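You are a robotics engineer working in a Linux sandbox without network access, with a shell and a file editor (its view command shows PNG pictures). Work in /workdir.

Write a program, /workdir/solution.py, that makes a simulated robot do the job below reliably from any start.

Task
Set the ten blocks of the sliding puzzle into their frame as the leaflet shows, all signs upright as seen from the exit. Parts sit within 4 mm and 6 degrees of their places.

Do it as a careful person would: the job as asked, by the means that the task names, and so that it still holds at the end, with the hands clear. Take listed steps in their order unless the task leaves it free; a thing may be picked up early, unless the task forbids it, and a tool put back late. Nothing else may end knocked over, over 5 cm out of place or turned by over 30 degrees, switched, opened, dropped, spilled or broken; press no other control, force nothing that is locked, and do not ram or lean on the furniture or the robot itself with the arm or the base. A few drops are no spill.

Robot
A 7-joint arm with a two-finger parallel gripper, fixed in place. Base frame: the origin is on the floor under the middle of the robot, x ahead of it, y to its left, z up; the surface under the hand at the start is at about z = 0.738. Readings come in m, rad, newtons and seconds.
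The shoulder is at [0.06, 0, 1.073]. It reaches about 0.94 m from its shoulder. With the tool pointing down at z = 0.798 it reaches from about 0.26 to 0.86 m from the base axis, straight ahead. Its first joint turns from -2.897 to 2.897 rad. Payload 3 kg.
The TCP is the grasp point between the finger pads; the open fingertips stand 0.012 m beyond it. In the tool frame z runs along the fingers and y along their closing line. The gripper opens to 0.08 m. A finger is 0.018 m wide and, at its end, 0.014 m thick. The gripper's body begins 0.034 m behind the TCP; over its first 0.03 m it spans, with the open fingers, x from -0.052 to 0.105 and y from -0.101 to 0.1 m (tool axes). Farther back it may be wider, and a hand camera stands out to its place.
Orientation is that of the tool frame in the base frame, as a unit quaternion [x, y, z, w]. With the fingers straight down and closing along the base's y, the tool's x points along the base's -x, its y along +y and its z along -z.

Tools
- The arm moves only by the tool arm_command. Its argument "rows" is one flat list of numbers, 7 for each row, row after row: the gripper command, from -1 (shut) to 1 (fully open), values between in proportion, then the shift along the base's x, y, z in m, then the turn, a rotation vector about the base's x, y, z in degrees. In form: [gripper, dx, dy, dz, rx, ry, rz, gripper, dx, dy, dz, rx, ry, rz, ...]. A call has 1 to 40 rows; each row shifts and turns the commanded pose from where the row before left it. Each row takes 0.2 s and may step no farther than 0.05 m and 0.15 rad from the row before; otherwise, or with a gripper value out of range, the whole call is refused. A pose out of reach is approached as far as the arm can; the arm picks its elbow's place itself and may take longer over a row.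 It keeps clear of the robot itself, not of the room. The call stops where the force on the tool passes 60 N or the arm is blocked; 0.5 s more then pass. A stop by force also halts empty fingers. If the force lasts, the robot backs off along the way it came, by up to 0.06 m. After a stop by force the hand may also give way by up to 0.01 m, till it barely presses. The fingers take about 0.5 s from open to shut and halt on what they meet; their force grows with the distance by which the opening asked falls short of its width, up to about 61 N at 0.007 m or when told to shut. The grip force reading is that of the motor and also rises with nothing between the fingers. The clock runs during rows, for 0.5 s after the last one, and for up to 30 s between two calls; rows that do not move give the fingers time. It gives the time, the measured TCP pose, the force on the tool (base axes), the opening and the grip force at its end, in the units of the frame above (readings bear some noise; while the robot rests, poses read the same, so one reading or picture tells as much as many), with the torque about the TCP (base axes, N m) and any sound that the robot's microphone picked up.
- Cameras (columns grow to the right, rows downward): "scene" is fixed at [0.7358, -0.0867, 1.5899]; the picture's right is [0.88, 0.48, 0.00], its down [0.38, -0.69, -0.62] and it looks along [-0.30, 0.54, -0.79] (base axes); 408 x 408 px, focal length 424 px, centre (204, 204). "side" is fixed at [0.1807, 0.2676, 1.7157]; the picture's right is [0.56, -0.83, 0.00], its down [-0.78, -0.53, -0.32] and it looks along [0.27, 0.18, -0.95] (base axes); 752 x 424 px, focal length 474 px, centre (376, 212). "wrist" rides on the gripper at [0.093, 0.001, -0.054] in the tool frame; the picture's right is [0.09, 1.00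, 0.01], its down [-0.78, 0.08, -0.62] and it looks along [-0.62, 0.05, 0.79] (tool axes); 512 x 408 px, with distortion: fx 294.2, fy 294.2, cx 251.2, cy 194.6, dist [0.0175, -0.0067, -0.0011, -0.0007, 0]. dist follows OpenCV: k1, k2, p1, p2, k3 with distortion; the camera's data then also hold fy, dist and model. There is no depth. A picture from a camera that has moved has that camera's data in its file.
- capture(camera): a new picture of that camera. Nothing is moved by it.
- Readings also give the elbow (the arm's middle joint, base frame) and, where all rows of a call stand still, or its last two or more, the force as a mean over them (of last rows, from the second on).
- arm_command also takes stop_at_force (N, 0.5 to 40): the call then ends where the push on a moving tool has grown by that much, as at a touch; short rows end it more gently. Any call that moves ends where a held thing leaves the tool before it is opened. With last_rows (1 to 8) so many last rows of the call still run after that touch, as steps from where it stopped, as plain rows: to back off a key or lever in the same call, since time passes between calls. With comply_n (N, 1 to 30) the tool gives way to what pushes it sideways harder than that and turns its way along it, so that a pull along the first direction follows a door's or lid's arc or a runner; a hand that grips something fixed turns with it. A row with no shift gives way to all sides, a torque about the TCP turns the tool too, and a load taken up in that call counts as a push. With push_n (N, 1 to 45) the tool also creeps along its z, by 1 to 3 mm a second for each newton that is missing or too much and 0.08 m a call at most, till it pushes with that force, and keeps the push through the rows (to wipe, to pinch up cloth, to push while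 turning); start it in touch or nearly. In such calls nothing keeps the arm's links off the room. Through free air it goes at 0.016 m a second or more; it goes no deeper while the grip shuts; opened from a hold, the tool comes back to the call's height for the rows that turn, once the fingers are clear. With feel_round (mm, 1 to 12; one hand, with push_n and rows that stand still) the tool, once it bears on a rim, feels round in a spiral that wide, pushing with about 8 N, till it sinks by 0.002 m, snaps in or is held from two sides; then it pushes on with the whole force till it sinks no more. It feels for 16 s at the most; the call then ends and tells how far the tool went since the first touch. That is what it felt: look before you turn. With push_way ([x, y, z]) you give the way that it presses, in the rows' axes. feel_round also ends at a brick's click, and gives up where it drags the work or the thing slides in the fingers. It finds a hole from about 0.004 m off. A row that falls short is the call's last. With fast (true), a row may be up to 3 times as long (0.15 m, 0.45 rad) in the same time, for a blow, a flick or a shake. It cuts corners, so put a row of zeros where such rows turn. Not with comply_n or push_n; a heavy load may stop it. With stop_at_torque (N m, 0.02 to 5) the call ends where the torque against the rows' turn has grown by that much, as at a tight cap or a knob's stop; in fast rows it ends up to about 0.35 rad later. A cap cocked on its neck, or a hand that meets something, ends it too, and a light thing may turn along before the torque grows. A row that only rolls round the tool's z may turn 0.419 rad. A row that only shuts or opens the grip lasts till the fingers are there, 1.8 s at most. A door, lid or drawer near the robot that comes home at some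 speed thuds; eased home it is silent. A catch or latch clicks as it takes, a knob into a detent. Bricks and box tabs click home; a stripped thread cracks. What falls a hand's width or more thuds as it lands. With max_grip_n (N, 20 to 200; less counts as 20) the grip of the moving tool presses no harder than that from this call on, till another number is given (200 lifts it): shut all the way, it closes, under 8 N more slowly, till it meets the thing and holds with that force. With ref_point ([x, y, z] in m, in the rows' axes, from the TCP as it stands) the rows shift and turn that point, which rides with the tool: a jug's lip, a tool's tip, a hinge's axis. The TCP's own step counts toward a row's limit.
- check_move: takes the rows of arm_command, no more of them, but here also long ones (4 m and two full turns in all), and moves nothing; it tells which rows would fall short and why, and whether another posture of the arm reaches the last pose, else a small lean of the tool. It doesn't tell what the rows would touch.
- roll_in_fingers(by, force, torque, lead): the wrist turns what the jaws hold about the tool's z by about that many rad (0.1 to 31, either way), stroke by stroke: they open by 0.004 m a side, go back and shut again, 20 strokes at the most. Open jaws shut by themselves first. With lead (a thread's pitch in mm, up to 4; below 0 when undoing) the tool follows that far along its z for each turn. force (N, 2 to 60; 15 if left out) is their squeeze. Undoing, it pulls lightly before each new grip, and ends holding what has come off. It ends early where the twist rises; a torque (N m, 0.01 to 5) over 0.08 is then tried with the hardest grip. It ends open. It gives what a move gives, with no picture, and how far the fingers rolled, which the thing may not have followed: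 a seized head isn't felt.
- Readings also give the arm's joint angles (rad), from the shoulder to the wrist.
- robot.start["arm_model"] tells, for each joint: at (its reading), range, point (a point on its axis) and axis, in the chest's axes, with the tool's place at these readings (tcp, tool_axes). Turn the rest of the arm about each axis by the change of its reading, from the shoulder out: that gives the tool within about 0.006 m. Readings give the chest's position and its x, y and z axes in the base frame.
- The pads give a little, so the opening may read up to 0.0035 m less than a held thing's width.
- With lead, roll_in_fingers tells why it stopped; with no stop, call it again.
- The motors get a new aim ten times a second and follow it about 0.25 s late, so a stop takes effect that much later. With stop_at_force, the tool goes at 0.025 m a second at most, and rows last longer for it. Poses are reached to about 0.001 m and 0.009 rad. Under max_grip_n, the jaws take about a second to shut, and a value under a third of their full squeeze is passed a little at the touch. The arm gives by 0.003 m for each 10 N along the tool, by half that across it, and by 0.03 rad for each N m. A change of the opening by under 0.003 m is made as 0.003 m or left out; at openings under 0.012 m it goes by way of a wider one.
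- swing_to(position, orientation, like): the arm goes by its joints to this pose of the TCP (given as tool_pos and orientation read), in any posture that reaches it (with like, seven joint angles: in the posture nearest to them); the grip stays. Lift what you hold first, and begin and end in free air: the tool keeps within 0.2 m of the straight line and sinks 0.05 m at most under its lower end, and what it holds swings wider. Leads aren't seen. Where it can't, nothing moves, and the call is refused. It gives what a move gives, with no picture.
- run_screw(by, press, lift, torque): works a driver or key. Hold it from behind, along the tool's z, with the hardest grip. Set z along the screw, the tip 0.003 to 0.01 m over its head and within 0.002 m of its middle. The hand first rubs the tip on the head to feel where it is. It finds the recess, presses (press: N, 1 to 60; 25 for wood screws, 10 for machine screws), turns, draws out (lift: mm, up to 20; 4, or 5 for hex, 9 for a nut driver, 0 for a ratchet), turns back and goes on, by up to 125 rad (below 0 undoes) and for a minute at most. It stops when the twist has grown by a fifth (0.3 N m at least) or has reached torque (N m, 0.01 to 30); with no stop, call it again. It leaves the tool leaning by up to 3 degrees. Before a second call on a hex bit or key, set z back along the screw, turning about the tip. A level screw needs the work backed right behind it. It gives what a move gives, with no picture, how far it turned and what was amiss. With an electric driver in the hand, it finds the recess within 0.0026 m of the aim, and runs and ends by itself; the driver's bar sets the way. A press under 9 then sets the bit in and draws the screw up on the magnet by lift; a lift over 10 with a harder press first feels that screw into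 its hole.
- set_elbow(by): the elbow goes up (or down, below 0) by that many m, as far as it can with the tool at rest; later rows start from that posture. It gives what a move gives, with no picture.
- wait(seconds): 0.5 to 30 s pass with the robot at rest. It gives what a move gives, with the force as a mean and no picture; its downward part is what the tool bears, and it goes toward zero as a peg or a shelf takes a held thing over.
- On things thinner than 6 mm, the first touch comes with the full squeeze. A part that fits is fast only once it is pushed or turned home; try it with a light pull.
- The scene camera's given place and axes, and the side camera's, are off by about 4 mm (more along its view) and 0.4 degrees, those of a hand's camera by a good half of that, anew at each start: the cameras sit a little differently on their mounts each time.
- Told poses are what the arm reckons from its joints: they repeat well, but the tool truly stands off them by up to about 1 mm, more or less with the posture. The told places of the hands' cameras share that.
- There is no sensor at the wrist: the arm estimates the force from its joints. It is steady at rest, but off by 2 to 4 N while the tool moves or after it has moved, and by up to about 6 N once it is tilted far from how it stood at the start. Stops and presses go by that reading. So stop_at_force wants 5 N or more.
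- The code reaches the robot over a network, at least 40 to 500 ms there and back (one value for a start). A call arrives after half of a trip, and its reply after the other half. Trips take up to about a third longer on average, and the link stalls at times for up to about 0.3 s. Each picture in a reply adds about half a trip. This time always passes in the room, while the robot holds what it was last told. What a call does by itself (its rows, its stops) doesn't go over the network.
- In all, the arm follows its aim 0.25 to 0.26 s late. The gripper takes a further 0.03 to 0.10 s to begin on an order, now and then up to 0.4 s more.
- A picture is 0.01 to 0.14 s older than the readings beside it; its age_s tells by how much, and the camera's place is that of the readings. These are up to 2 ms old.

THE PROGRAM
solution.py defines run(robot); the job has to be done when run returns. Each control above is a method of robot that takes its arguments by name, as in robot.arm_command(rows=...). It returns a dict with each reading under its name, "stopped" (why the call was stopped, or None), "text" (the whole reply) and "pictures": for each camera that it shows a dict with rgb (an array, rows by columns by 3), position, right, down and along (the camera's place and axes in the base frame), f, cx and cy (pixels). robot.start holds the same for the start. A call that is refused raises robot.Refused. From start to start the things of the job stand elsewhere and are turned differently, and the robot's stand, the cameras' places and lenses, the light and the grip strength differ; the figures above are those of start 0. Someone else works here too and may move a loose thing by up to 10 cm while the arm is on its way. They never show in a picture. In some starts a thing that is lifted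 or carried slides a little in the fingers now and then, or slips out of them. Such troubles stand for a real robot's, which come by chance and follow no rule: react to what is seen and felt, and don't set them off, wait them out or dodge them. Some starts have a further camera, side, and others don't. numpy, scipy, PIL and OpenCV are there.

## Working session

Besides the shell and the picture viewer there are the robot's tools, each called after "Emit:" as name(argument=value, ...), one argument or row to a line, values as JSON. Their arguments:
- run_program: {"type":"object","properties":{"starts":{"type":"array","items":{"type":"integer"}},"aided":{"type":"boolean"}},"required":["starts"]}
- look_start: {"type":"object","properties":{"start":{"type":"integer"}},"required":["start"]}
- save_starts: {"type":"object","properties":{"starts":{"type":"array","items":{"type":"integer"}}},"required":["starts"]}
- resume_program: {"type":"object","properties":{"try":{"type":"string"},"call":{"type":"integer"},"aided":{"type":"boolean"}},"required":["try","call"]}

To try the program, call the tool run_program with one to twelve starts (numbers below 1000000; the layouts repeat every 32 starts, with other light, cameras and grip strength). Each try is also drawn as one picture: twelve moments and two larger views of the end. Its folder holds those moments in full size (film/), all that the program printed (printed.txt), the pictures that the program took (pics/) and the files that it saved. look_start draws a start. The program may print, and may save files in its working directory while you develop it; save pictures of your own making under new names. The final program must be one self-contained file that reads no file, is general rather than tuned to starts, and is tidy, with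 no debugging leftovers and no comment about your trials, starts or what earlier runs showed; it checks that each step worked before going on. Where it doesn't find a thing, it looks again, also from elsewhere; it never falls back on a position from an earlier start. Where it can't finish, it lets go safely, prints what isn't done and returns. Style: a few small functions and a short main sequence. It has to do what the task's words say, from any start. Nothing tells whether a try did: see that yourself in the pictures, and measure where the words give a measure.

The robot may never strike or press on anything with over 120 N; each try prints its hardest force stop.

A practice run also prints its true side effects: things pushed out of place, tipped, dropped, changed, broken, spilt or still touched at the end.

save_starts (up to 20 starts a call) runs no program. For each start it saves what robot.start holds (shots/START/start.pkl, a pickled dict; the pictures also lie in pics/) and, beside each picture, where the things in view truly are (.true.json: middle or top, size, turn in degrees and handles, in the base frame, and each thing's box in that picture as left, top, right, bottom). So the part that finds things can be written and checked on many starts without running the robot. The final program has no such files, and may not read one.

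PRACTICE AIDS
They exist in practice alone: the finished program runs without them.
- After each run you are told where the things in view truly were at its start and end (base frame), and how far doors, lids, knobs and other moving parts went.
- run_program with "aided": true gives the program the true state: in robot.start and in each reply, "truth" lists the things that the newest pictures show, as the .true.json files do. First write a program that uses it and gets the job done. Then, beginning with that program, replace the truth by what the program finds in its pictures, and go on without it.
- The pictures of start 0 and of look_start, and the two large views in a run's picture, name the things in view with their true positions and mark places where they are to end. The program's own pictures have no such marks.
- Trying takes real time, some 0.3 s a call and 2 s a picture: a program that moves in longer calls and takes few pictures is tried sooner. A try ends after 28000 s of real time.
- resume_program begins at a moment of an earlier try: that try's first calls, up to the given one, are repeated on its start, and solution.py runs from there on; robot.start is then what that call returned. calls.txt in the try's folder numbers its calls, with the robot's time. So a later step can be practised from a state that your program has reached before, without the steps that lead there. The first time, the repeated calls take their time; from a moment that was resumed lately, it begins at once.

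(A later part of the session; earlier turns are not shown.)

```bash
cd /workdir && cat src/c_room.py src/d_arm.py
```

```text
# ---------------------------------------------------------------- what else stands in the room

def leaflet_pose(x, y, yaw, lean, table):
    """The leaflet's axes: from the middle of its foot, x to the right, y up the sheet, z out of it."""
    return level_pose(x, y, table, yaw) @ pose(turn=(np.pi / 2 - lean, 0, 0))


@functools.cache
def leaflet_pattern(step):
    """Points on and round the leaflet, so many millimetres apart, and their brightness."""
    points = lattice(np.arange(-240, 241), np.arange(-20, 321), [0]).reshape(481, 341, 3)
    on_sheet = (np.abs(points[..., :2] * MM - (0, LEAFLET[1] / 2)) < LEAFLET / 2).all(-1)
    shades = np.where(on_sheet, 1.0, 0.62)
    for x, y, half_width, half_height, shade in LEAFLET_PICTURES:
        shades[norm((points[..., :2] - (x, y)) / (half_width, half_height)) < 1] = shade
    return points[::step, ::step].reshape(-1, 3) * MM, cv2.blur(shades, (step, step))[::step, ::step].ravel()


def leaflet_match(views, points, shades):
    """Correlation of the leaflet's pattern with the views; `points` may hold many placings of the pattern."""
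    total, weight = 0.0, 0.2
    for view in views:
        pixels = view.project(points)
        used = view.inside(pixels) & (sample(view.own, pixels) == 0)
        count = used.sum(-1, keepdims=True) + 1e-9
        seen, expected = [(values - (values * used).sum(-1, keepdims=True) / count) * used
                          for values in (sample(view.soft, pixels), shades)]
        share = np.maximum(used.mean(-1) - 0.2, 0) / 0.8
        total = total + share * (seen * expected).sum(-1) / (norm(seen) * norm(expected) + 1e-9)
        weight = weight + share
    return total / weight


def find_leaflet(views, middle, table):
    """The leaning leaflet as a box, and how well it matches."""
    places = lattice(np.arange(-0.7, 0.7, 0.025) + middle[0], np.arange(-0.7, 0.7, 0.025) + middle[1],
                     np.arange(-60, 61, 12) * DEG)
    places = places[(norm(places[:, :2] - middle[:2]) < 0.7) & (norm(places[:, :2]) > 0.5)]
    places[:, 2] += np.arctan2(places[:, 1], places[:, 0]) - np.pi / 2
    points, shades = leaflet_pattern(24)
    scores = np.concatenate([
        leaflet_match(views, np.array([apply(leaflet_pose(*at, LEAFLET_LEAN, table), points) for at in some]), shades)
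        for some in np.array_split(places, 30)])
    points, shades = leaflet_pattern(8)

    def mismatch(numbers):
        unusual = 0.1 * (numbers[3] - LEAFLET_LEAN) ** 2 + 0.5 * (numbers[4] - 1) ** 2
        return unusual - leaflet_match(views, apply(leaflet_pose(*numbers[:4], table), points * numbers[4]), shades)

    steps = np.r_[np.zeros((1, 5)), np.diag([0.015, 0.015, 0.08, 0.05, 0.03])]
    guesses = [np.r_[places[index], LEAFLET_LEAN, 1] for index in np.argsort(-scores)[:3]]
    best = min((minimize(mismatch, guess, method="Nelder-Mead", options={"initial_simplex": guess + steps})
                for guess in guesses), key=lambda result: result.fun)
    half = np.r_[LEAFLET / 2 * best.x[4], 0.04]
    return (leaflet_pose(*best.x[:4], table) @ pose((0, half[1], -half[2])), half), -best.fun


def leaflet_foot(leaflet):
    """Level axes on the table, from the middle of the leaflet's foot: x to the right, y away."""
    return level_pose(*apply(leaflet[0], leaflet[1] * (0, -1, 1)), yaw_of(leaflet[0]))


def find_wall(views, leaflet, side):
    """The wall to one side of the leaflet as a box, from the dark crease along its foot, and a score up to 1."""
    origin = leaflet_foot(leaflet)
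    lines = [origin @ level_pose(side * distance, -0.2, 0, turn)
             for distance, turn in lattice(np.arange(0.15, 0.8, 0.005), np.arange(-30, 31, 1.5) * DEG)]
    pattern = lattice((-0.025, 0, 0.025), np.linspace(-0.25, 0.25, 30), [0])
    points = np.array([apply(line, pattern) for line in lines]).reshape(len(lines), 3, -1, 3)
    total, weight = 0.0, 10.0
    for view in views:
        pixels = view.project(points)
        covered = np.maximum(view.own, view.outline_mask([leaflet]))
        used = (view.inside(pixels) & (sample(covered, pixels) == 0)).all(1)
        left, crease, right = sample(view.soft, pixels).transpose(1, 0, 2)
        depth = np.clip((np.minimum(left, right) / (crease + 1e-3) - 1) / 0.08, -0.3, 1)
        total = total + (depth * used * sample(view.masks["grey"], pixels[:, 1])).sum(-1)
        weight = weight + used.sum(-1)
    best = np.argmax(total / weight)
    return (lines[best] @ pose((side * 0.5, 0, 0)), np.array([0.505, 2.0, 2.0])), (total / weight)[best]


def find_dish(views, middle, table):
    """The dish as a drum (x, y, radius, top), or None."""
    ground = square_grid(0.7, 4 * MM) + (*middle[:2], table + DISH_HEIGHT)
    total, weight = 0.0, 0.01
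    for view in views:
        pixels = view.project(ground)
        used = view.inside(pixels) * (1 - sample(view.own, pixels))
        total = total + used * sample(view.masks["dish"] + view.masks["blue"] + view.masks["green"], pixels)
        weight = weight + used
    depth = ndimage.distance_transform_edt(ndimage.binary_fill_holes(total / weight > 0.5)) * 4 * MM
    return (*ground[peak_of(depth)][:2], depth.max() + 5 * MM, table + DISH_HEIGHT) if depth.max() > 0.055 else None


def ring_scores(view, ground, known):
    """Over a level grid: how clearly a thin dark ring as wide as a glass lies round each point."""
    pixels = view.project(ground)
    used = view.inside(pixels) & (sample(np.maximum(view.own, view.outline_mask(known)), pixels) == 0)
    image = np.log(sample(view.bright, np.clip(pixels, 0, view.size - 1)) + 0.1)
    xx, xy, yy = [ndimage.gaussian_filter(image, 1.1, order) for order in ((2, 0), (1, 1), (0, 2))]
    lines = (xx - yy + 2j * xy) * (xx + yy > 0) * used
    lines /= np.abs(lines) + 0.01
    kernel = square_grid(0.03, norm(ground[0, 1] - ground[0, 0])) @ (1, 1j, 0)
    scores = []
    for radius in np.arange(21, 26.5) * MM:
        ring = np.exp(-((np.abs(kernel) - radius) / MM) ** 2)
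        ring = ring / ring.sum() * np.exp(2j * np.angle(kernel))
        scores.append(sum(cv2.filter2D(np.float32(part(lines)), -1, part(ring)) for part in (np.real, np.imag)))
    return np.max(scores, 0)


def find_glasses(views, middle, table, known):
    """The glasses as drums (x, y, radius, top), from the dark rings of their rims."""
    ground = square_grid(0.5, 1.25 * MM) + (*middle[:2], table + GLASS_HEIGHT)
    scores = np.max([ring_scores(view, ground, known) for view in views], 0)
    glasses = []
    while scores.max() > GLASS_MATCH:
        spot = ground[peak_of(scores)]
        glasses.append((*spot[:2], GLASS_RADIUS + 3 * MM, table + GLASS_HEIGHT + 5 * MM))
        scores[norm(ground - spot) < 0.045] = 0
    return glasses


# ---------------------------------------------------------------- the arm

def tool_pose(position, yaw, tilt=0.0):
    """Fingers down, with the camera looking along the yaw. A tilt above 0 lowers the camera's side."""
    return level_pose(*position, yaw) @ pose(turn=(0, np.pi - tilt, 0))


def bearing_of(point):
    return np.arctan2(point[1] - SHOULDER[1], point[0] - SHOULDER[0])


def posture_of(tool):
    """A tool pose as position, lean and yaw, the yaw counted the way round that the wrist can turn."""
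    lean = unit(np.cross((0, 0, -1), tool[:3, 2])) * np.arccos(np.clip(-tool[2, 2], -1, 1))
    x, y = -(pose(turn=-lean) @ tool)[:2, 0]
    easiest = bearing_of(tool[:3, 3]) + WRIST_MIDDLE
    return np.r_[tool[:3, 3], lean[:2], easiest + wrap(np.arctan2(y, x) - easiest)]


def poses_between(start, end, step, turn):
    """Evenly spaced tool poses after the start, up to the end."""
    first, last = posture_of(start), posture_of(end)
    count = int(max(norm(last[:3] - first[:3]) / step, norm(last[3:] - first[3:]) / turn)) + 1
    return [pose(row[:3], (*row[3:5], 0)) @ tool_pose((0, 0, 0), row[5])
            for row in np.linspace(first, last, count + 1)[1:]]


def wrist_of(tool):
    """The pose of the arm's wrist: x towards the shoulder, z along the tool."""
    behind, along = apply(tool, (0, 0, -0.21)), tool[:3, 2]
    aside = unit(np.cross(along, SHOULDER - behind))
    back = np.cross(aside, along)
    return np.r_[np.c_[back, aside, along, behind + 0.088 * back], [[0, 0, 0, 1]]]


def stretch_of(tool):
    return norm(wrist_of(tool)[:3, 3] - SHOULDER)


def in_reach(tool, spare=0.0):
    twist = posture_of(tool)[5] - bearing_of(tool[:3, 3]) - WRIST_MIDDLE
    return STRETCH[0] < stretch_of(tool) < STRETCH[1] and abs(twist) < WRIST_RANGE - spare


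def surface_points(boxes, spacing):
    points = []
    for matrix, half in boxes:
        filled = lattice(*(np.linspace(-1, 1, int(2 * size / spacing) + 2) for size in half))
        points.append(apply(matrix, filled[np.abs(filled).max(1) == 1] * half))
    return np.concatenate(points)


@functools.cache
def finger_points(opening):
    return surface_points(finger_boxes(opening), 0.01)


def rows_through(start, poses, opening):
    """Command rows. The robot takes shifts in tenths of a millimetre, so they join points on that grid."""
    rows = []
    for before, after in zip([start, *poses], poses):
        shift = after[:3, 3].round(4) - before[:3, 3].round(4)
        rows += [opening / WIDEST * 2 - 1, *shift, *turn_between(before, after) / DEG]
    return [float(number) for number in rows]


class Arm:
    """Moves the tool through poses, and keeps track of the pose and opening last asked for."""

    def __init__(self, robot):
        self.robot, self.reading = robot, robot.start
        self.aim, self.opening = self.tool, WIDEST
        self.camera = np.linalg.inv(self.tool) @ camera_pose(robot.start["pictures"]["wrist"])
        lens = self.camera @ pose((0, 0, -0.013)), np.array([0.018, 0.018, 0.016])
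        self.shell = np.r_[surface_points([*((pose(at), np.array(half)) for at, half in HAND), lens], 0.02),
                           np.linspace(lens[0][:3, 3], (0.03, 0, -0.08), 5)]

    @property
    def tool(self):
        return pose(self.reading["tool_pos"], Rotation.from_quat(self.reading["orientation"]).as_rotvec())

    @property
    def width(self):
        return self.reading["gripper_width"]

    def bulk(self, tool):
        """Points on the hand, its camera and the wrist, without the fingers."""
        return np.r_[apply(tool, self.shell), apply(wrist_of(tool), lattice(*FOREARM))]

    def can_follow(self, poses):
        steps = [step for pair in zip([self.aim, *poses], poses) for step in poses_between(*pair, 0.3, 0.7)]
        try:
            return "would fall short" not in self.robot.check_move(rows=rows_through(self.aim, steps, self.opening))
        except self.robot.Refused:
            return False

    def follow(self, poses, step=0.03, **options):
        """Move through the poses in rows of the given length. Tells whether the tool got there."""
        steps = [at for pair in zip([self.aim, *poses], poses) for at in poses_between(*pair, step, 0.11)]
        for first in range(0, len(steps), 40):
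            some = steps[first:first + 40]
            self.reading = self.robot.arm_command(rows=rows_through(self.aim, some, self.opening), **options)
            short = norm((self.tool - some[-1])[:3, 3]) > 3 * MM or norm(turn_between(self.tool, some[-1])) > 0.03
            if self.reading["stopped"] or short:
                self.aim = self.tool
                return False
            self.aim = some[-1]
        if not options:
            drift = pose(0.2 * (self.tool - self.aim)[:3, 3] + self.aim[:3, 3], 0.2 * turn_between(self.aim, self.tool))
            self.aim = drift @ shifted(self.aim, -self.aim[:3, 3])
        return True

    def feel(self, poses, step=2 * MM, force=8):
        """Move gently, and stop at a touch."""
        return self.follow(poses, step, stop_at_force=force)

    def set_fingers(self, opening):
        self.opening = min(opening, WIDEST)
        self.follow([self.aim], max_grip_n=GRIP_FORCE)
```

```bash
cd /workdir && cat src/e_scene.py src/f_plan.py
```

```text
# ---------------------------------------------------------------- what is known of the scene

class Scene:
    """The table and the things on it, as last seen."""

    def __init__(self, arm):
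        self.arm, self.tool_seen = arm, arm.tool
        self.colours, self.grey, self.mount = dict(COLOURS), None, np.eye(4)
        self.table, self.middle, self.ground = ROUGH_TABLE, None, None
        self.leaflet, self.walls, self.dish, self.glasses = [], [], [], []
        self.frame, self.blocks, self.held = None, [], None
        self.setbacks = []

    def view(self):
        picture = self.arm.robot.capture(camera="wrist")["pictures"]["wrist"]
        if self.grey is None:
            self.grey = grey_of(picture["rgb"])
        self.tool_seen = camera_pose(picture) @ np.linalg.inv(self.arm.camera)
        fingers = [(self.tool_seen @ matrix, half) for matrix, half in finger_boxes(self.arm.width)]
        return View(picture, self.grey, self.colours, self.mount, fingers)

    def hold(self, block):
        """Note that a block, posed as in the last view, is in the fingers."""
        self.held = replace(block, pose=np.linalg.inv(self.tool_seen) @ block.pose)

    def carried(self, tool):
        return replace(self.held, pose=tool @ self.held.pose)

    def tool_for(self, place):
        """The tool pose that gives the held block this pose."""
        return place @ np.linalg.inv(self.held.pose)

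    def solids(self, *without):
        bodies = [body for body in (self.frame, *self.blocks) if body and body not in without]
        return [*self.leaflet, *(box for body in bodies for box in body.solids())]

    def screens(self, *without):
        return self.solids(*without) + ([self.carried(self.tool_seen).box] if self.held else [])

    def distance(self, points, *without):
        """How far each point is from the nearest thing on or beside the table."""
        drums = [drum_distance(drum, points) for drum in self.dish + self.glasses]
        boxes = [box_distance(box, points) for box in self.solids(*without) + self.walls]
        return np.min([np.ones(points.shape[:-1]), *drums, *boxes], 0)

    def clearance(self, points, *without):
        return min(self.distance(points, *without).min(), points[:, 2].min() - self.table)

    def slot_pose(self, slot):
        at = np.array([slot[1] * PITCH, slot[2] * PITCH, FLOOR + (BLOCK_HEIGHT - RIM) / 2])
        return self.frame.pose @ pose(at * self.frame.scale)

    def known(self, kind):
        return [block for block in self.blocks if block.kind == kind and block.sure]

    def missing(self):
        return [kind for kind in COUNT if len(self.known(kind)) + bool(self.held and self.held.kind == kind) < COUNT[kind]]

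    def block_in(self, slot, tolerance=PLACED):
        place = self.slot_pose(slot)
        return next((block for block in self.known(slot[0]) if norm(block.centre - place[:3, 3]) < tolerance[0]
                     and norm(turn_between(block.pose, place)) < tolerance[1]), None)

    def loose(self, *kinds):
        placed = [self.block_in(slot) for slot in SLOTS]
        return [block for kind in kinds for block in self.known(kind) if block not in placed]

    def over_frame(self, point):
        return (np.abs(self.frame.local(point)) < HALF["frame"])[:2].all()

    def move_frame(self, frame):
        """Take a new pose of the frame; the blocks in it have gone along."""
        change = frame.pose @ np.linalg.inv(self.frame.pose)
        for block in self.blocks:
            if self.over_frame(block.centre):
                block.pose = change @ block.pose
        self.frame = frame


def learn_colour(scene, view, name, points):
    if len(points) > 8 and unit(view.eye - points[0])[2] > 0.65:
        seen = np.median(sample(view.rgb, view.project(points)), 0)
        seen *= np.mean(COLOURS[name]) / seen.mean()
        scene.colours[name] = 0.6 * np.array(scene.colours[name]) + 0.4 * seen


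def learn_frame_colours(scene, view, frame, boxes):
    rail, along = HALF["frame"][0] - RAIL / 2, np.linspace(-0.05, 0.05, 20)
    for name, xs, z in (("frame", (-rail, rail), RIM), ("floor", (-0.03, 0, 0.03), FLOOR)):
        points = frame.world(lattice(xs, along, [z - RIM / 2]))
        learn_colour(scene, view, name, points[view.shows(points, boxes)])


def locate_frame(scene, view, reach):
    """Search a view for the frame round where it last was. Gives it, or None."""
    last = scene.frame or Body("frame", pose(scene.middle))
    frame, score = search_frame(view, last.centre, reach, scene.table, last.scale)
    if score < 0.25:
        return None
    boxes = [(frame.pose @ np.linalg.inv(last.pose) @ block.pose, block.box[1]) if scene.over_frame(block.centre)
             else block.box for block in scene.blocks]
    for reaches in ((8, 4), (3, 2, 1)):
        frame = fit(frame, [view], freedom(scale=0 if last.sure else 0.05), boxes, reaches)
        if score > 0.5 and not last.sure:
            learn_frame_colours(scene, view, frame, boxes)
    evidence = exit_evidence(view, frame, boxes)
    if evidence + 0.2 * bool(scene.frame) * (frame.pose[:3, 0] @ last.pose[:3, 0]) < 0:
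        frame = frame.changed([0, 0, 0, 0, 0, np.pi, 0])
    found = frame.outline_match > 0.6 and frame.spread < MM and (scene.frame or abs(evidence) > 0.25)
    return replace(frame, sure=last.sure) if found else None


def track_frame(scene, view):
    """Follow small shifts of the frame. Tells whether it is still about where it was."""
    boxes = scene.screens(scene.frame)
    if len(edge_stations(view, scene.frame, boxes)[0]) < 25:
        return True
    frame = fit(scene.frame, [view], freedom(0.5 * MM, yaw=0.005), boxes)
    if frame.outline_match > 0.65:
        scene.move_frame(frame)
    return frame.outline_match > 0.65


def has_room(scene, block, *without):
    return scene.distance(surface_points([block.box], 0.01), *without).min() > -2.5 * MM


def recognise(scene, view, kind, pixel):
    """The block that lies flat near a pixel, on the table or in the frame; else a rough stand-in for it."""
    scale = scene.frame.scale
    top = view.on_plane(pixel, UP * (scene.table + (FLOOR + BLOCK_HEIGHT) * scale))
    if not scene.over_frame(top):
        top = view.on_plane(pixel, UP * (scene.table + BLOCK_HEIGHT * scale))
    _, block = search_sign(view, kind, pose(top), 18 * MM, scale, np.arange(0, 360, 8) * DEG)
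    block = fit(block, [view], freedom(), scene.screens(), (2, 1, 1))
    if lies_flat(scene, view, block):
        return replace(block, sure=True)
    return Body(kind, pose(top - UP * BLOCK_HEIGHT / 2 * scale), scale)


def lies_flat(scene, view, block, *without):
    """Whether a block that was fitted as lying flat matches its sign and does not cut into anything."""
    doubtful = [other for other in scene.blocks if not other.sure]
    return block.sign_match > GOOD_SIGN and has_room(scene, block, *without, *doubtful)


def recheck(scene, view, block):
    """Measure a block anew if the view shows it well, and forget it if it is not there."""
    rim = lattice(np.linspace(-1, 1, 7), np.linspace(-1, 1, 7), [1])
    paint = block.world(rim[np.abs(rim[:, :2]).max(1) == 1] * (HALF[block.kind] - (3 * MM, 3 * MM, 0)))
    others, steepness = scene.screens(block), unit(view.eye - block.centre)[2]
    shown = paint[view.shows(paint, others, 0)]
    if len(shown) < 0.7 * len(paint) or steepness < 0.5:
        return
    there = sample(view.masks[block.kind], view.project(shown)).mean() > 0.5
    close = view.pixel_size(block.centre) / steepness < 1.1 * MM
    if there and block.sure and not (close and resting(scene, block)):
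        return
    seen = fit(block, [view], freedom(), others, (4, 2, 1))
    if lies_flat(scene, view, seen, block):
        block.pose, block.sure = seen.pose, True
        learn_colour(scene, view, block.kind, shown if there else [])
    elif not there or (steepness > 0.7 and seen.sign_match):
        scene.blocks.remove(block)


def resting(scene, block):
    """Whether a block lies sign up on the table or on the frame's floor."""
    base = scene.table + (FLOOR * scene.over_frame(block.centre) + BLOCK_HEIGHT / 2) * block.scale
    return block.level and abs(block.centre[2] - base) < 2 * MM


def notice(scene, view):
    """Bring the list of blocks up to date with a view."""
    for block in list(scene.blocks):
        recheck(scene, view, block)
    height = scene.table + BLOCK_HEIGHT * scene.frame.scale
    for kind in COUNT:
        for spot in colour_spots(view, kind, height, scene.frame.scale, scene.screens(scene.frame)):
            explained = screened(view.eye, spot[None], scene.screens(scene.frame), MM)[0]
            on_dish = any(drum_distance(dish, spot) < 0 for dish in scene.dish)
            if not explained and norm(spot[:2] - scene.middle[:2]) < 0.55:
                block = recognise(scene, view, kind, view.project(spot))
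                scene.blocks += [block] if block.sure or not on_dish else []
    scene.blocks = [block for block in scene.blocks if block.sure or block.kind in scene.missing()]


def silhouette_gains(scene, view, block):
    """For each pixel near a block, +1 where it shows its colour, 0 where something may hide it, else -1."""
    near = view.outline_mask([(block.pose, np.full(3, norm(block.box[1]) + 0.01))])
    hiding = view.outline_mask([*view.hand, *scene.screens(scene.frame, block)])
    coloured = ndimage.binary_opening(view.masks[block.kind] * near * ~hiding, iterations=2)
    coloured = ndimage.binary_fill_holes(ndimage.binary_closing(coloured, iterations=5))
    return np.where(coloured, 1.0, hiding - 1.0)


def fit_tumbled(scene, views, block):
    """The pose of a block that lies any way round, from its silhouettes and its sign in several views."""
    gains = [silhouette_gains(scene, view, block) for view in views]
    running = [np.cumsum(gain, 1) for gain in gains]
    rays = [(view.eye, unit(view.rays(np.argwhere(gain > 0).mean(0)[::-1])))
            for view, gain in zip(views, gains) if (gain > 0).sum() > 100]
    if len(rays) < 2:
        return None
    middle = least_squares(lambda at: np.ravel([np.cross(at - eye, ray) for eye, ray in rays]), block.centre).x

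    def mismatch(numbers):
        corners = box_corners((pose(numbers[:3], numbers[3:]), block.box[1]))
        sunk = max(0, scene.table - corners[:, 2].min()) / MM
        return 20 * sunk ** 2 - sum(sum_within(sums, view.project(corners)) for view, sums in zip(views, running))

    guesses = sorted((np.r_[middle, turn] for turn in Rotation.random(400, random_state=0).as_rotvec()), key=mismatch)
    steps = np.r_[np.zeros((1, 6)), np.diag([4 * MM] * 3 + [0.2] * 3)]
    rough = sorted((minimize(mismatch, guess, method="Nelder-Mead",
                             options={"initial_simplex": guess + steps, "maxfev": 400}).x for guess in guesses[:10]),
                   key=mismatch)[0]
    others, free = scene.screens(block), freedom(height=0.01, lean=0.2)
    square = HALF[block.kind][0] == HALF[block.kind][1]
    turns = [pose(turn=(over, 0, 0)) @ pose(turn=UP * about)
             for over in (0, np.pi) for about in np.arange(0, 360, 90 if square else 180) * DEG]
    fits = [fit(replace(block, pose=pose(rough[:3], rough[3:]) @ turn), views, free, others, (3, 2, 1)) for turn in turns]
    # A sign that no view shows is on the face that is turned away from them.
    best = max(fits, key=lambda seen: seen.sign_match if seen.sign_match > 0.6 else
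               -1 - max(unit(view.eye - seen.centre) @ seen.pose[:3, 2] for view in views))
    return replace(best, sure=True) if best.outline_match > 0.6 or best.sign_match > 0.85 else None


# ---------------------------------------------------------------- planning

@dataclass
class Grip:
    """A tool pose in a block's axes, with the block's width between the fingers and how far down they reach."""
    pose: np.ndarray
    width: float
    depth: float
    cost: float
    opening: float = WIDEST


@dataclass
class Move:
    """Take a block and let go of it at the goal, which is a slot or a free place on the table."""
    block: Body
    grip: Grip
    goal: np.ndarray
    cost: float
    slot: tuple = None


def upper_axes(block):
    """The quarter turn of a block's axes that has z nearest to the vertical, and the half sizes along them."""
    turns = [pose(turn=np.multiply(turn, np.pi / 2))
             for turn in ((0, 0, 0), (1, 0, 0), (-1, 0, 0), (0, 1, 0), (0, -1, 0), (2, 0, 0))]
    turn = max(turns, key=lambda turn: (block.pose @ turn)[2, 2])
    return turn, np.abs(block.box[1] @ turn[:3, :3])


def grips_of(block, skews=(0,)):
    """The ways to hold a block by its upper part. A skew is an angle between the pads and its faces."""
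    axes, half = upper_axes(block)
    grips = []
    for side, tilt, shift, depth, skew in itertools.product(
            range(4), np.arange(-48, 25, 8) * DEG, (0, -0.55, 0.55), GRIP_DEPTHS, skews):
        length, width = half[side % 2], 2 * half[1 - side % 2] / np.cos(skew) + 0.018 * abs(np.tan(skew))
        if (shift and length < 0.02) or width > WIDEST - 6 * MM:
            continue
        lowest = 0.012 * np.cos(tilt) + 0.009 * abs(np.sin(tilt))
        tool = tool_pose((-0.005 * np.sin(tilt), 0, half[2] - depth + lowest), 0, tilt)
        tool = axes @ level_pose(0, 0, 0, side * np.pi / 2) @ level_pose(shift * length, 0, 0, skew) @ tool
        cost = (12 if tilt > 0 else 5) * (tilt + 2 * DEG) ** 2 + abs(shift) + (8 * MM / depth) ** 2 + 20 * abs(skew)
        grips.append(Grip(tool, width, depth, cost))
    return grips


def hand_cost(scene, tool, block):
    """How awkward a tool pose is for the arm and the hand's body; infinite where it can't be."""
    if not (in_reach(tool, 5 * DEG) and in_reach(shifted(tool, UP * CARRY), 5 * DEG)):
        return np.inf
    room = scene.clearance(scene.arm.bulk(tool), block)
    if room < 5 * MM:
        return np.inf
    setbacks = sum(norm((tool - bad)[:2, 3]) < 0.02 and norm(turn_between(tool, bad)) < 0.2 for bad in scene.setbacks)
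    return 4 * max(0, 1 - room / 0.022) ** 2 + max(0, stretch_of(tool) - 0.68) / 0.02 + setbacks ** 2


def finger_room(scene, tool, opening, block):
    return scene.clearance(apply(tool, finger_points(round(opening, 3))), block)


def grips_to_take(scene, block, grips):
    """Those grips with which the block can be taken from where it lies."""
    usable = []
    for grip in grips:
        tool = block.pose @ grip.pose
        for gap, cost in ((7 * MM, 0), (4 * MM, 0.5), (2.5 * MM, 2)) if in_reach(tool) else ():
            opening = min(grip.width + 2 * gap, WIDEST)
            if finger_room(scene, tool, opening, block) > gap / 4 + MM / 2:
                usable.append(replace(grip, opening=opening, cost=grip.cost + cost + hand_cost(scene, tool, block)))
                break
    return sorted((grip for grip in usable if grip.cost < np.inf), key=lambda grip: grip.cost)


def grips_to_leave(scene, block, goal, grips, enough):
    """Those grips with which the block can be left at the goal, if need be with the fingers over its neighbours."""
    usable = []
    for grip in grips:
        for drop in (0, grip.depth + 1.3 * MM)[:1 + (grip.depth == GRIP_DEPTHS[-1])]:
            tool = shifted(goal @ grip.pose, UP * drop)
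            if len(usable) < enough and in_reach(tool) and finger_room(scene, tool, grip.width + RELEASE, block) > MM:
                cost = grip.cost + hand_cost(scene, tool, block) + 4 * (drop > 0)
                usable += [replace(grip, cost=cost)] * bool(cost < np.inf)
                break
    return sorted(usable, key=lambda grip: grip.cost)


def free_spots(scene, count, near, *without):
    """Roomy points of the table that are easy to reach, the best first."""
    spots = square_grid(0.4, 0.015).reshape(-1, 3) + (*scene.middle[:2], scene.table + 5 * MM)
    spots = spots[scene.ground.find_simplex(spots[:, :2]) >= 0]
    merit = (3 * np.minimum(scene.distance(spots, *without), 0.065) - 0.05 * norm(spots - near)
             + 0.5 * np.minimum(scene.distance(spots + UP * 0.05, scene.frame, *scene.blocks), 0.13)
             - np.maximum(np.abs(norm((spots - SHOULDER)[:, :2]) - 0.57) - 0.13, 0))
    chosen = []
    for _ in range(count):
        chosen.append(spots[np.argmax(merit)] - UP * 5 * MM)
        merit[norm(spots - chosen[-1]) < 0.06] = -1
    return chosen


def attitudes_to_leave(block):
    """How to turn a block when setting it down: level, or so that it topples a quarter turn towards sign up."""
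    axes, _ = upper_axes(block)
    if axes[2, 2] > 0.5:
        return [np.eye(4)]
    hinge = np.cross(axes[2, :3], UP) if axes[2, 2] > -0.5 else np.eye(3)[np.argmax(HALF[block.kind])]
    return [pose(turn=way * hinge * 70 * DEG) @ axes.T for way in (1, -1)[:1 + (axes[2, 2] < -0.5)]]


def plan_set_aside(scene, block, grips, later_grips=None):
    """The best move of a block to a free place, from which one of the later grips can take it again; or None."""
    moves, yaw = [], yaw_of(block.pose @ upper_axes(block)[0])
    for spot in free_spots(scene, 4, block.centre, *[block] * bool(later_grips)):
        for attitude, turn in itertools.product(attitudes_to_leave(block), np.arange(-180, 180, 30) * DEG):
            height = np.abs(attitude[2, :3]) @ block.box[1]
            goal = pose(spot + UP * height, UP * (yaw + turn)) @ attitude
            now = grips_to_leave(scene, block, goal, [grip for grip in grips if (goal @ grip.pose)[2, 2] < -0.6][:16], 2)
            later = grips_to_leave(scene, block, goal, later_grips[:8], 1) if now and later_grips else now
            if later:
                moves.append(Move(block, now[0], goal, now[0].cost + later[0].cost + 0.2 * abs(turn) + 3))
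        if moves:
            return min(moves, key=lambda move: move.cost)
    return None


def any_grips(scene, block):
    """Grips that can take the block: square ones if there are any, else askew."""
    return (grips_to_take(scene, block, grips_of(block))
            or grips_to_take(scene, block, grips_of(block, np.r_[-30, -20, -10, 10, 20, 30] * DEG)))


def moves_to_slot(scene, blocks, slot):
    """Moves that bring one of the blocks into the slot, or to where it can be gripped well for that."""
    goal = scene.slot_pose(slot)
    moves = [Move(block, grip, goal, grip.cost, slot) for block in blocks
             for grip in grips_to_leave(scene, block, goal, grips_to_take(scene, block, grips_of(block)), 30)[:1]]
    ideal = grips_to_leave(scene, blocks[0], goal, sorted(grips_of(blocks[0]), key=lambda grip: grip.cost), 30)
    if ideal and all(move.cost > ideal[0].cost + 3.5 for move in moves):
        moves += [plan_set_aside(scene, block, any_grips(scene, block), ideal) for block in blocks]
    return [move for move in moves if move]


def plan_move(scene, slot):
    """The next move towards filling a slot. Blocks that have tumbled or that lie in the way come first."""
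    loose = scene.loose(*COUNT)
    strays = [block for block in loose if scene.over_frame(block.centre) or not resting(scene, block)]
    wanted = [block for block in scene.loose(slot[0]) if resting(scene, block)]
    wanted = [block for block in wanted if block in strays] or wanted
    moves = moves_to_slot(scene, wanted, slot) if wanted and set(strays) <= set(wanted) else []
    if moves:
        return min(moves, key=lambda move: move.cost)
    close = [block for block in loose if any(0 < norm(block.centre - other.centre) < 0.085 for other in wanted)]
    for block in sorted(strays, key=lambda block: -block.centre[2]) + close:
        move = plan_set_aside(scene, block, any_grips(scene, block))
        if move:
            return move
    raise Mishap(f"the hand can't bring a {slot[0]} block to its place")


def plan_push(scene, slot):
    """Start and end of a push with the shut fingers that brings a block lying near its slot home; or None."""
    block, place = scene.block_in(slot, (0.014, 0.4)), scene.slot_pose(slot)
    if block is None or scene.block_in(slot) or not resting(scene, block):
        return None
    offset, pushes = unapply(place, block.centre), []
    for axis, side, tilt, turn in itertools.product((0, 1), (-1, 1), np.arange(-32, 17, 16) * DEG, (0, np.pi)):
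        outward, half = side * np.eye(3)[axis], block.box[1]
        protrusion = (unapply(place, box_corners(block.box)) @ outward).max() - half[axis]
        tool = tool_pose((0, 0, 0), axis * np.pi / 2 + turn, tilt)
        tips = apply(tool, finger_points(0))
        tips = tips[tips[:, 2] < tips[:, 2].min() + GRIP_DEPTHS[1]]
        end = outward * (half[axis] - 0.8 * MM - (tips @ outward).min()) + UP * (half[2] - GRIP_DEPTHS[1] - tips[:, 2].min())
        start, end = [place @ shifted(tool, end + outward * back) for back in (protrusion + 5 * MM, 0)]
        if protrusion > 1.5 * MM and finger_room(scene, start, 0, None) > MM:
            pushes.append((hand_cost(scene, end, None) + 5 * abs(tilt) - offset @ outward / MM, start, end))
    cost, start, end = min(pushes, key=lambda push: push[0], default=(np.inf, None, None))
    return (block, start, end) if cost < np.inf else None


def travel_room(scene, tool):
    """The clearance of the whole hand, with what it holds."""
    points = [scene.arm.bulk(tool), apply(tool, finger_points(round(max(scene.arm.width, scene.arm.opening), 3)))]
    if scene.held:
        points.append(surface_points([scene.carried(tool).box], 0.015))
    return scene.clearance(np.concatenate(points))


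def plan_route(scene, goal):
    """Poses that lead through free air to the goal, if need be higher up and nearer to the middle; or None."""
    start = scene.arm.aim
    least = min(10 * MM, travel_room(scene, start) - MM, travel_room(scene, goal) - MM)

    def drawn_back(tool, rise, share):
        position = tool[:3, 3] + share * (scene.middle - tool[:3, 3]) * (1, 1, 0) + UP * rise
        swing = wrap(bearing_of(position) - bearing_of(tool[:3, 3]))
        return pose(position, UP * swing) @ shifted(tool, -tool[:3, 3])

    for rise, share in ((0, 0), (0.03, 0), (0.02, 0.3), (0.08, 0.1), (0.08, 0.5), (0.1, 1)):
        way = [drawn_back(start, rise, share), drawn_back(goal, rise, share), goal] if rise else [goal]
        steps = [at for pair in zip([start, *way], way) for at in poses_between(*pair, 0.02, 0.15)]
        if all(travel_room(scene, at) > least for at in steps) and scene.arm.can_follow(way):
            return way
    return None
```

```bash
cd /workdir && cat src/g_act.py src/h_main.py
```

```text
# ---------------------------------------------------------------- looking round

def travel(scene, goal):
    way = plan_route(scene, goal)
    if way is None:
        raise Mishap("there is no clear way for the hand")
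    if not scene.arm.follow(way):
        raise Mishap(f"the hand was stopped on its way: {scene.arm.reading['stopped']}")


def look_at(scene, target, distance, turn=0, tilt=-10):
    """Take a view of a point, with the hand turned and tilted as near to the given degrees as there is room for."""
    sight = apply(scene.arm.camera, unit(np.array([0, -0.2, 1])) * distance)
    changes = lattice(np.arange(-180, 180, 20), (0, -12, 12, 24), (0, 0.05, 0.1))
    for more_turn, more_tilt, rise in sorted(changes, key=lambda change: norm(change * (1, 2, 1000))):
        tool = tool_pose((0, 0, 0), bearing_of(target) + (turn + more_turn) * DEG, (tilt + more_tilt) * DEG)
        tool = shifted(tool, target - apply(tool, sight) + UP * rise)
        if in_reach(tool, 10 * DEG) and stretch_of(tool) < 0.69 and travel_room(scene, tool) > 0.03:
            way = plan_route(scene, tool)
            if way:
                scene.arm.follow(way)
                return scene.view()
    raise Mishap("there is no room to look from")


def first_views(scene):
    """Find the leaflet, and look left and right from high in front of it to find the walls."""
    picture = scene.arm.robot.capture(camera="scene")["pictures"]["scene"]
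    fixed = View(picture, grey_of(picture["rgb"]), COLOURS)
    scene.middle = fixed.on_plane(fixed.middle, UP * scene.table)
    leaflet, match = find_leaflet([fixed], scene.middle, scene.table)
    if match > 0.4:
        scene.middle = apply(leaflet_foot(leaflet), (0, -0.25, 0))
    bearing = bearing_of(scene.middle)
    position = apply(level_pose(*SHOULDER[:2], scene.table, bearing), (0.52, 0, 0.32))
    views = []
    for turn in (0, 40, -40):
        travel(scene, tool_pose(position, bearing + turn * DEG))
        views.append(scene.view())
    map_room(scene, [fixed, *views])
    return fixed, views


def map_room(scene, views):
    leaflet, match = find_leaflet(views, scene.middle, scene.table)
    if match < 0.35:
        raise Mishap("the leaflet was not found")
    walls = [find_wall(views, leaflet, side) for side in (-1, 1)]
    scene.leaflet, scene.walls = [leaflet], [wall for wall, score in walls if score > 0.3]
    scene.middle = apply(leaflet_foot(leaflet), (0, -0.25, 0))


def sweep(scene, turn=0):
    """Views that cover the work area piece by piece."""
    foot = leaflet_foot(scene.leaflet[0])
    for x, y, aside in ((0.24, -0.1, -20), (0.18, -0.36, -10), (-0.12, -0.38, 10), (-0.16, -0.14, 25)):
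        yield look_at(scene, apply(foot, (x, y, 0)), 0.33, aside + turn, -14)


def find_frame(scene, views):
    for view in views:
        frame = locate_frame(scene, view, 0.4)
        if frame:
            return frame
    raise Mishap("the frame was not found")


def circle_frame(scene):
    """Close views of the frame from all round."""
    views = []
    for distance, turn, tilt in ((0.34, 0, -15), (0.17, -75, -10), (0.15, 0, 5), (0.15, 0, -25), (0.17, 85, -10), (0.2, 170, -15)):
        views.append(look_at(scene, scene.frame.centre, distance, turn, tilt))
        seen = locate_frame(scene, views[-1], 0.13)
        if seen and norm((seen.centre - scene.frame.centre)[:2]) > 0.012:
            scene.frame = seen
    return views


def calibrate(scene, views, table, doubt, reaches):
    """Settle the camera's mount, the table's height, the puzzle's scale and the places of its parts."""
    bodies = [scene.frame, *(block for block in scene.blocks if block.sure)]
    sightings = {body: sightings_of(body, views, scene.screens(body), reaches) for body in bodies}
    dev("sightings", [len(m) for m in sightings.values()])  #DEV
    scene.mount, (scene.frame, *scene.blocks) = calibrate_mount(sightings, table, scene.frame.scale, doubt)
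    scene.table = scene.frame.world((0, 0, -RIM / 2))[2]
    for view in views:
        view.pose = view.told @ scene.mount


def touch_table(scene):
    """The table's height, by a light touch with the fingertips."""
    arm = scene.arm
    spot = free_spots(scene, 1, scene.frame.centre)[0]
    tool = tool_pose(spot + UP * 0.012, bearing_of(spot))
    arm.opening = 0.02
    travel(scene, shifted(tool, UP * CARRY))
    if not arm.feel([shifted(tool, UP * 0.01)], 4 * MM) or arm.feel([shifted(tool, -UP * 0.012)], 0.6 * MM, 6):
        raise Mishap("the table is not at the height where it was seen")
    height = arm.tool[2, 3] - 0.012
    arm.follow([shifted(tool, UP * CARRY)])
    arm.opening = WIDEST
    return height


def survey(scene):
    """Learn where everything is."""
    fixed, views = first_views(scene)
    views += sweep(scene)
    scene.frame = find_frame(scene, itertools.chain(views, sweep(scene, 60)))
    scene.frame = fit(scene.frame, views, freedom(height=0.01, scale=0.05), (), (12, 8, 4, 2, 2))
    scene.table = scene.frame.world((0, 0, -RIM / 2))[2]
    dev("rough", scene.table, scene.frame.scale, scene.frame.outline_match)  #DEV
    map_room(scene, [fixed, *views])
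    scene.dish = list(filter(None, [find_dish([fixed, *views], scene.middle, scene.table)]))
    for view in views:
        notice(scene, view)
    scene.glasses = find_glasses(views, scene.middle, scene.table, scene.solids())
    views += circle_frame(scene)
    calibrate(scene, views, scene.table, 0.02, (8, 4, 2, 1))
    corners = [box_corners(body.box) for body in (scene.frame, *scene.blocks)]
    foot = apply(leaflet_foot(scene.leaflet[0]), lattice((-0.2, 0.2), (0, -0.3), [0]))
    scene.ground = Delaunay(np.concatenate([*corners, foot])[:, :2])
    calibrate(scene, views, touch_table(scene), 0.1 * MM, (3, 1.5, 1))
    scene.frame.sure = True


def look_at_frame(scene, turn=0, distance=0.24):
    """Look at the frame from above, searching farther if it has been moved. Gives the view that shows it."""
    views = (look_at(scene, scene.frame.centre, far, turn + more, -24) for far, more in ((distance, 0), (0.36, 0), (0.3, 70)))
    for view in itertools.chain(views, sweep(scene)):
        frame = fit(scene.frame, [view], freedom(), scene.screens(scene.frame), (6, 3, 1.5, 1))
        if frame.outline_match < 0.75 or frame.spread > 0.5 * MM:
            frame = locate_frame(scene, view, 0.2)
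        if frame:
            scene.move_frame(frame)
            notice(scene, view)
            return view
    raise Mishap("the frame was not found")


def examine(scene, block):
    """Look at a doubtful block from above and, unless that settles it, from all round."""
    views = [look_at(scene, block.centre, 0.19, 0, -24)]
    track_frame(scene, views[0])
    notice(scene, views[0])
    near = [other for other in scene.blocks if other.kind == block.kind and not other.sure
            and norm(other.centre - block.centre) < 0.05]
    if near:
        block = replace(block, pose=pose(np.mean([other.centre for other in near], 0)))
        views += [look_at(scene, block.centre, 0.17, turn, 5) for turn in (-80, 45, 170)]
        scene.blocks = [other for other in scene.blocks if other not in near]
        scene.blocks += filter(None, [fit_tumbled(scene, views, block)])


def take_stock(scene, spot):
    """Look round, starting at a spot, till all the blocks are known or there is nowhere left to look."""
    views = itertools.chain((look_at(scene, at, 0.27, 0, -24) for at in (spot, scene.frame.centre)),
                            sweep(scene), sweep(scene, 70))
    examined = []
    while scene.missing():
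        doubtful = [block for block in scene.blocks
                    if not block.sure and all(norm(block.centre - at) > 0.025 for at in examined)]
        if doubtful:
            block = min(doubtful, key=lambda block: norm(block.centre - spot))
            examined.append(block.centre)
            dev("examine", block.kind, block.centre.round(3))  #DEV
            with contextlib.suppress(Mishap):
                examine(scene, block)
        elif view := next(views, None):
            dev("search", scene.missing())  #DEV
            notice(scene, view)
        else:
            break


# ---------------------------------------------------------------- handling the blocks

def rise(scene):
    """Lift the hand straight up to where it, and what it holds, is above everything flat."""
    height = scene.table + BLOCK_HEIGHT + CARRY + 5 * MM - scene.arm.aim[2, 3]
    if height > MM:
        scene.arm.follow([shifted(scene.arm.aim, UP * height)], 0.012)


def check_hold(scene):
    width = np.abs(scene.held.pose[1, :3]) @ scene.held.box[1] * 2
    if scene.arm.width < 0.4 * width or "left the tool" in (scene.arm.reading["stopped"] or ""):
        kind, scene.held = scene.held.kind, None
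        raise Mishap(f"the {kind} block slipped out of the fingers")


def confirm(scene, block):
    """Look at a block and its surroundings once more, from just above."""
    view = scene.view()
    frame_there = track_frame(scene, view) or norm(block.centre - scene.frame.centre) > 0.25
    seen = fit(block, [view], freedom(2 * MM, yaw=0.05), scene.screens(block))
    notice(scene, view)
    dev("  confirm", ((seen.centre - block.centre) * 1000).round(1), seen.sign_match, seen.outline_match, frame_there)  #DEV
    if not frame_there or max(seen.outline_match, seen.sign_match) < GOOD_SIGN:
        raise Mishap(f"the {block.kind if frame_there else 'frame'} piece is not where it was")
    scene.blocks = [other for other in scene.blocks if box_distance(seen.box, other.centre) > 0] + [seen]
    return seen


def pick(scene, move):
    """Take a block, see how it sits in the fingers and lift it."""
    arm, grip = scene.arm, move.grip
    travel(scene, shifted(move.block.pose @ grip.pose, UP * CARRY))
    block = confirm(scene, move.block)
    tool = block.pose @ grip.pose
    if finger_room(scene, tool, grip.opening, block) < 0:
        raise Mishap(f"there is no room for the fingers beside the {block.kind} block")
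    arm.opening = grip.opening
    if not arm.feel([shifted(tool, UP * 0.025), tool], 4 * MM):
        raise Mishap(f"the fingers met something at the {block.kind} block")
    arm.set_fingers(0)
    scene.blocks.remove(block)
    if abs(arm.width - grip.width) > 0.35 * grip.width:
        raise Mishap(f"the fingers missed the {block.kind} block")
    scene.hold(fit(block, [scene.view()], freedom(2 * MM, scale=0.005), scene.solids(), (4, 2, 1, 1)))
    dev("  in hand", (scene.held.centre - np.linalg.inv(grip.pose)[:3, 3]).round(4) * 1000, scene.held.scale / scene.frame.scale, scene.held.sign_match, scene.held.outline_match, "w", (arm.width - grip.width) * 1000)  #DEV
    arm.follow([shifted(tool, UP * CARRY)], 0.012)
    check_hold(scene)


def carry(scene, goal):
    """Bring the held block over the goal and see whether it has slid in the fingers. Gives the view."""
    lowest = box_corners((goal, scene.held.box[1]))[:, 2].min()
    try:
        travel(scene, shifted(scene.tool_for(goal), UP * (scene.table + CARRY - lowest)))
    finally:
        check_hold(scene)
    view = scene.view()
    expected = scene.carried(scene.tool_seen)
    block = fit(expected, [view], freedom(0.2 * MM, MM, 0.005, 0.005), (), (3, 1.5, 1))
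    if block.outline_match < 0.85 or norm(block.centre - expected.centre) > 0.8 * MM:
        block = fit(expected, [view], freedom(MM, 4 * MM, 0.05, 0.03), (), (8, 5, 3, 1.5, 1, 1))
    dev("  slid", expected.local(block.centre).round(4) * 1000, (turn_between(expected.pose, block.pose) / DEG).round(1), block.sign_match, block.outline_match)  #DEV
    scene.hold(replace(block if block.outline_match > 0.6 else expected, sure=block.outline_match > 0.6))
    return view


def let_go(scene):
    """Open the fingers a little, draw them away and look at what they have left."""
    arm = scene.arm
    block = replace(scene.carried(arm.tool), scale=scene.frame.scale, sure=False)
    height = scene.table + (FLOOR * scene.over_frame(block.centre) + BLOCK_HEIGHT / 2) * block.scale
    arm.set_fingers(arm.width + RELEASE)
    scene.held = None
    scene.blocks.append(replace(block, pose=level_pose(*block.centre[:2], height, yaw_of(block.pose))))
    look_back(scene)


def look_back(scene):
    rise(scene)
    scene.arm.set_fingers(WIDEST)
    view = scene.view()
    if not track_frame(scene, view):
        raise Mishap("the frame is not where it was")
    notice(scene, view)
    dev("  placed", [(unapply(scene.slot_pose(s), b.centre)[:2] * 1000).round(1).tolist() for s in SLOTS for b in [scene.block_in(s, (0.014, 0.5))] if b], scene.missing())  #DEV


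def way_in(scene, slot, drop):
    """Offsets from the slot, in the frame's axes, that lead a block in and shove its neighbours into line."""
    _, x, y = slot
    side, scale = np.sign(x), scene.frame.scale
    over_blocks, over_rim = BLOCK_HEIGHT * scale + 3 * MM, (RIM - FLOOR) * scale + 3 * MM
    low = max(drop, 2 * MM)
    if abs(x) > 1:
        back = 1.2 * MM if y < -1.5 else -3 * MM
        way = [(3 * MM * side, -3 * MM, over_blocks), (3 * MM * side, -3 * MM, over_rim),
               (-1.2 * MM * side, back, over_rim), (-1.2 * MM * side, back, low)]
        home = 0.7 * MM * side
    else:
        outline = surface_points([(scene.slot_pose(slot) @ pose((0, -3 * MM, 5 * MM)), scene.held.box[1])], 0.005)
        across = max(np.arange(-2.5, 2.6, 0.1) * MM, key=lambda across: min(
            scene.clearance(outline + across * scene.frame.pose[:3, 0]), 3 * MM) - 0.01 * abs(across)) if side else 0
        way = [(across, -3 * MM, over_blocks), (across, -3 * MM, low)]
        home = 1.1 * MM * side if side < 0 else across
    return [*way, (home, 0.5 * MM, low), (home, 0.5 * MM, max(drop, 0.3 * MM))]


def release_height(scene, place):
    """How far above a place the held block has to be let go for the fingers to stay clear of its neighbours."""
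    for drop in np.arange(0, 10, 0.5) * MM:
        tool = shifted(scene.tool_for(place), UP * drop)
        if (finger_room(scene, tool, scene.arm.width + RELEASE, None) > MM
                and scene.clearance(scene.arm.bulk(tool)) > 2 * MM):
            return drop
    raise Mishap(f"the {scene.held.kind} block sits badly in the fingers")


def insert(scene, slot):
    """Set the held block into its slot. Where it meets something, look again and aim a little to one side."""
    for aside in (0, 0, 0.8 * MM, -0.8 * MM):
        view = carry(scene, scene.slot_pose(slot))
        before = scene.frame  #DEV
        if not (track_frame(scene, view) and scene.held.sure):
            raise Mishap(f"the {'frame' if scene.held.sure else 'held block'} is not where it was")
        dev("  frame", before.local(scene.frame.centre)[:2].round(4) * 1000, (turn_between(before.pose, scene.frame.pose) / DEG)[2], scene.frame.outline_match, scene.frame.spread * 1000)  #DEV
        place = scene.slot_pose(slot)
        offsets = way_in(scene, slot, release_height(scene, place))
        dev("  way", (np.array(offsets)[[0, -1]] * 1000).round(1).tolist())  #DEV
        scene.arm.feel([scene.tool_for(place @ pose(np.add(offset, (aside, 0, 0)))) for offset in offsets])
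        check_hold(scene)
        if unapply(place, scene.carried(scene.arm.tool).centre)[2] < max(offsets[-1][2] + 2 * MM, 5 * MM):
            return let_go(scene)
        rise(scene)
        check_hold(scene)
    raise Mishap(f"the {slot[0]} block does not go in")


def set_down(scene, goal):
    """Set the held block down on the table."""
    carry(scene, goal)
    scene.arm.feel([shifted(scene.tool_for(goal), UP * 0.3 * MM)], 3 * MM)
    check_hold(scene)
    let_go(scene)


def push_home(scene, block, start, end):
    scene.arm.set_fingers(0)
    travel(scene, shifted(start, UP * (CARRY - FLOOR)))
    if not scene.arm.feel([start], 4 * MM):
        raise Mishap(f"the fingers met something beside the {block.kind} block")
    scene.arm.feel([end, start])
    block.sure = False
    look_back(scene)


def work_on(scene, slot):
    """Make one move towards filling a slot."""
    push = next(filter(None, (plan_push(scene, other) for other in SLOTS)), None)
    if push:
        dev("PUSH", push[0].kind)  #DEV
        return push_home(scene, *push)
    move = plan_move(scene, slot)
    dev(slot, "direct" if move.slot else "ASIDE " + move.block.kind, "cost %.1f tilt %.0f depth %.0f" % (move.cost, -np.degrees(np.arcsin((move.block.pose @ move.grip.pose)[2, 0])), move.grip.depth * 1000), move.block.centre.round(3))  #DEV
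    try:
        pick(scene, move)
        insert(scene, slot) if move.slot else set_down(scene, move.goal)
    except Mishap:
        scene.setbacks += [move.block.pose @ move.grip.pose, move.goal @ move.grip.pose][:1 + bool(scene.held)]
        raise


def free_hand(scene):
    """Get the hand clear and empty, and find the frame again."""
    arm = scene.arm
    if not scene.held and arm.opening < arm.width - 3 * MM:
        arm.set_fingers(arm.width + RELEASE)
    rise(scene)
    if not scene.held:
        arm.set_fingers(WIDEST)
    look_at_frame(scene)
    if scene.held:
        check_hold(scene)
        move = plan_set_aside(scene, scene.carried(arm.aim @ np.eye(4)), [Grip(scene.tool_for(np.eye(4)), arm.width, 0, 0)])
        if move is None:
            raise Mishap("there is no free place for the held block")
        set_down(scene, move.goal)


def open_slots(scene):
    return [slot for slot in SLOTS if not scene.block_in(slot)]


def assemble(scene):
    """Fill the slots in the leaflet's order, till a last look from above finds them all filled."""
    upset, mishaps = False, 0
    for _ in range(60):
        try:
            spot = np.r_[scene.arm.aim[:2, 3], scene.table]
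            if upset:
                free_hand(scene)
            upset = False
            if not open_slots(scene):
                look_at_frame(scene, distance=0.2)
            take_stock(scene, spot)
            if not open_slots(scene):
                return
            work_on(scene, open_slots(scene)[0])
        except Mishap as mishap:
            print(f"Setback: {mishap}.")
            dev("MISHAP", mishap)  #DEV
            upset, mishaps = True, mishaps + 1
            if mishaps > 12:
                raise


def run(robot):
    scene = Scene(Arm(robot))
    survey(scene)
    dev("table", scene.table, scene.frame.scale, len(scene.blocks), "glasses", len(scene.glasses), "walls", len(scene.walls))  #DEV
    assemble(scene)
    print("open:", open_slots(scene))
```

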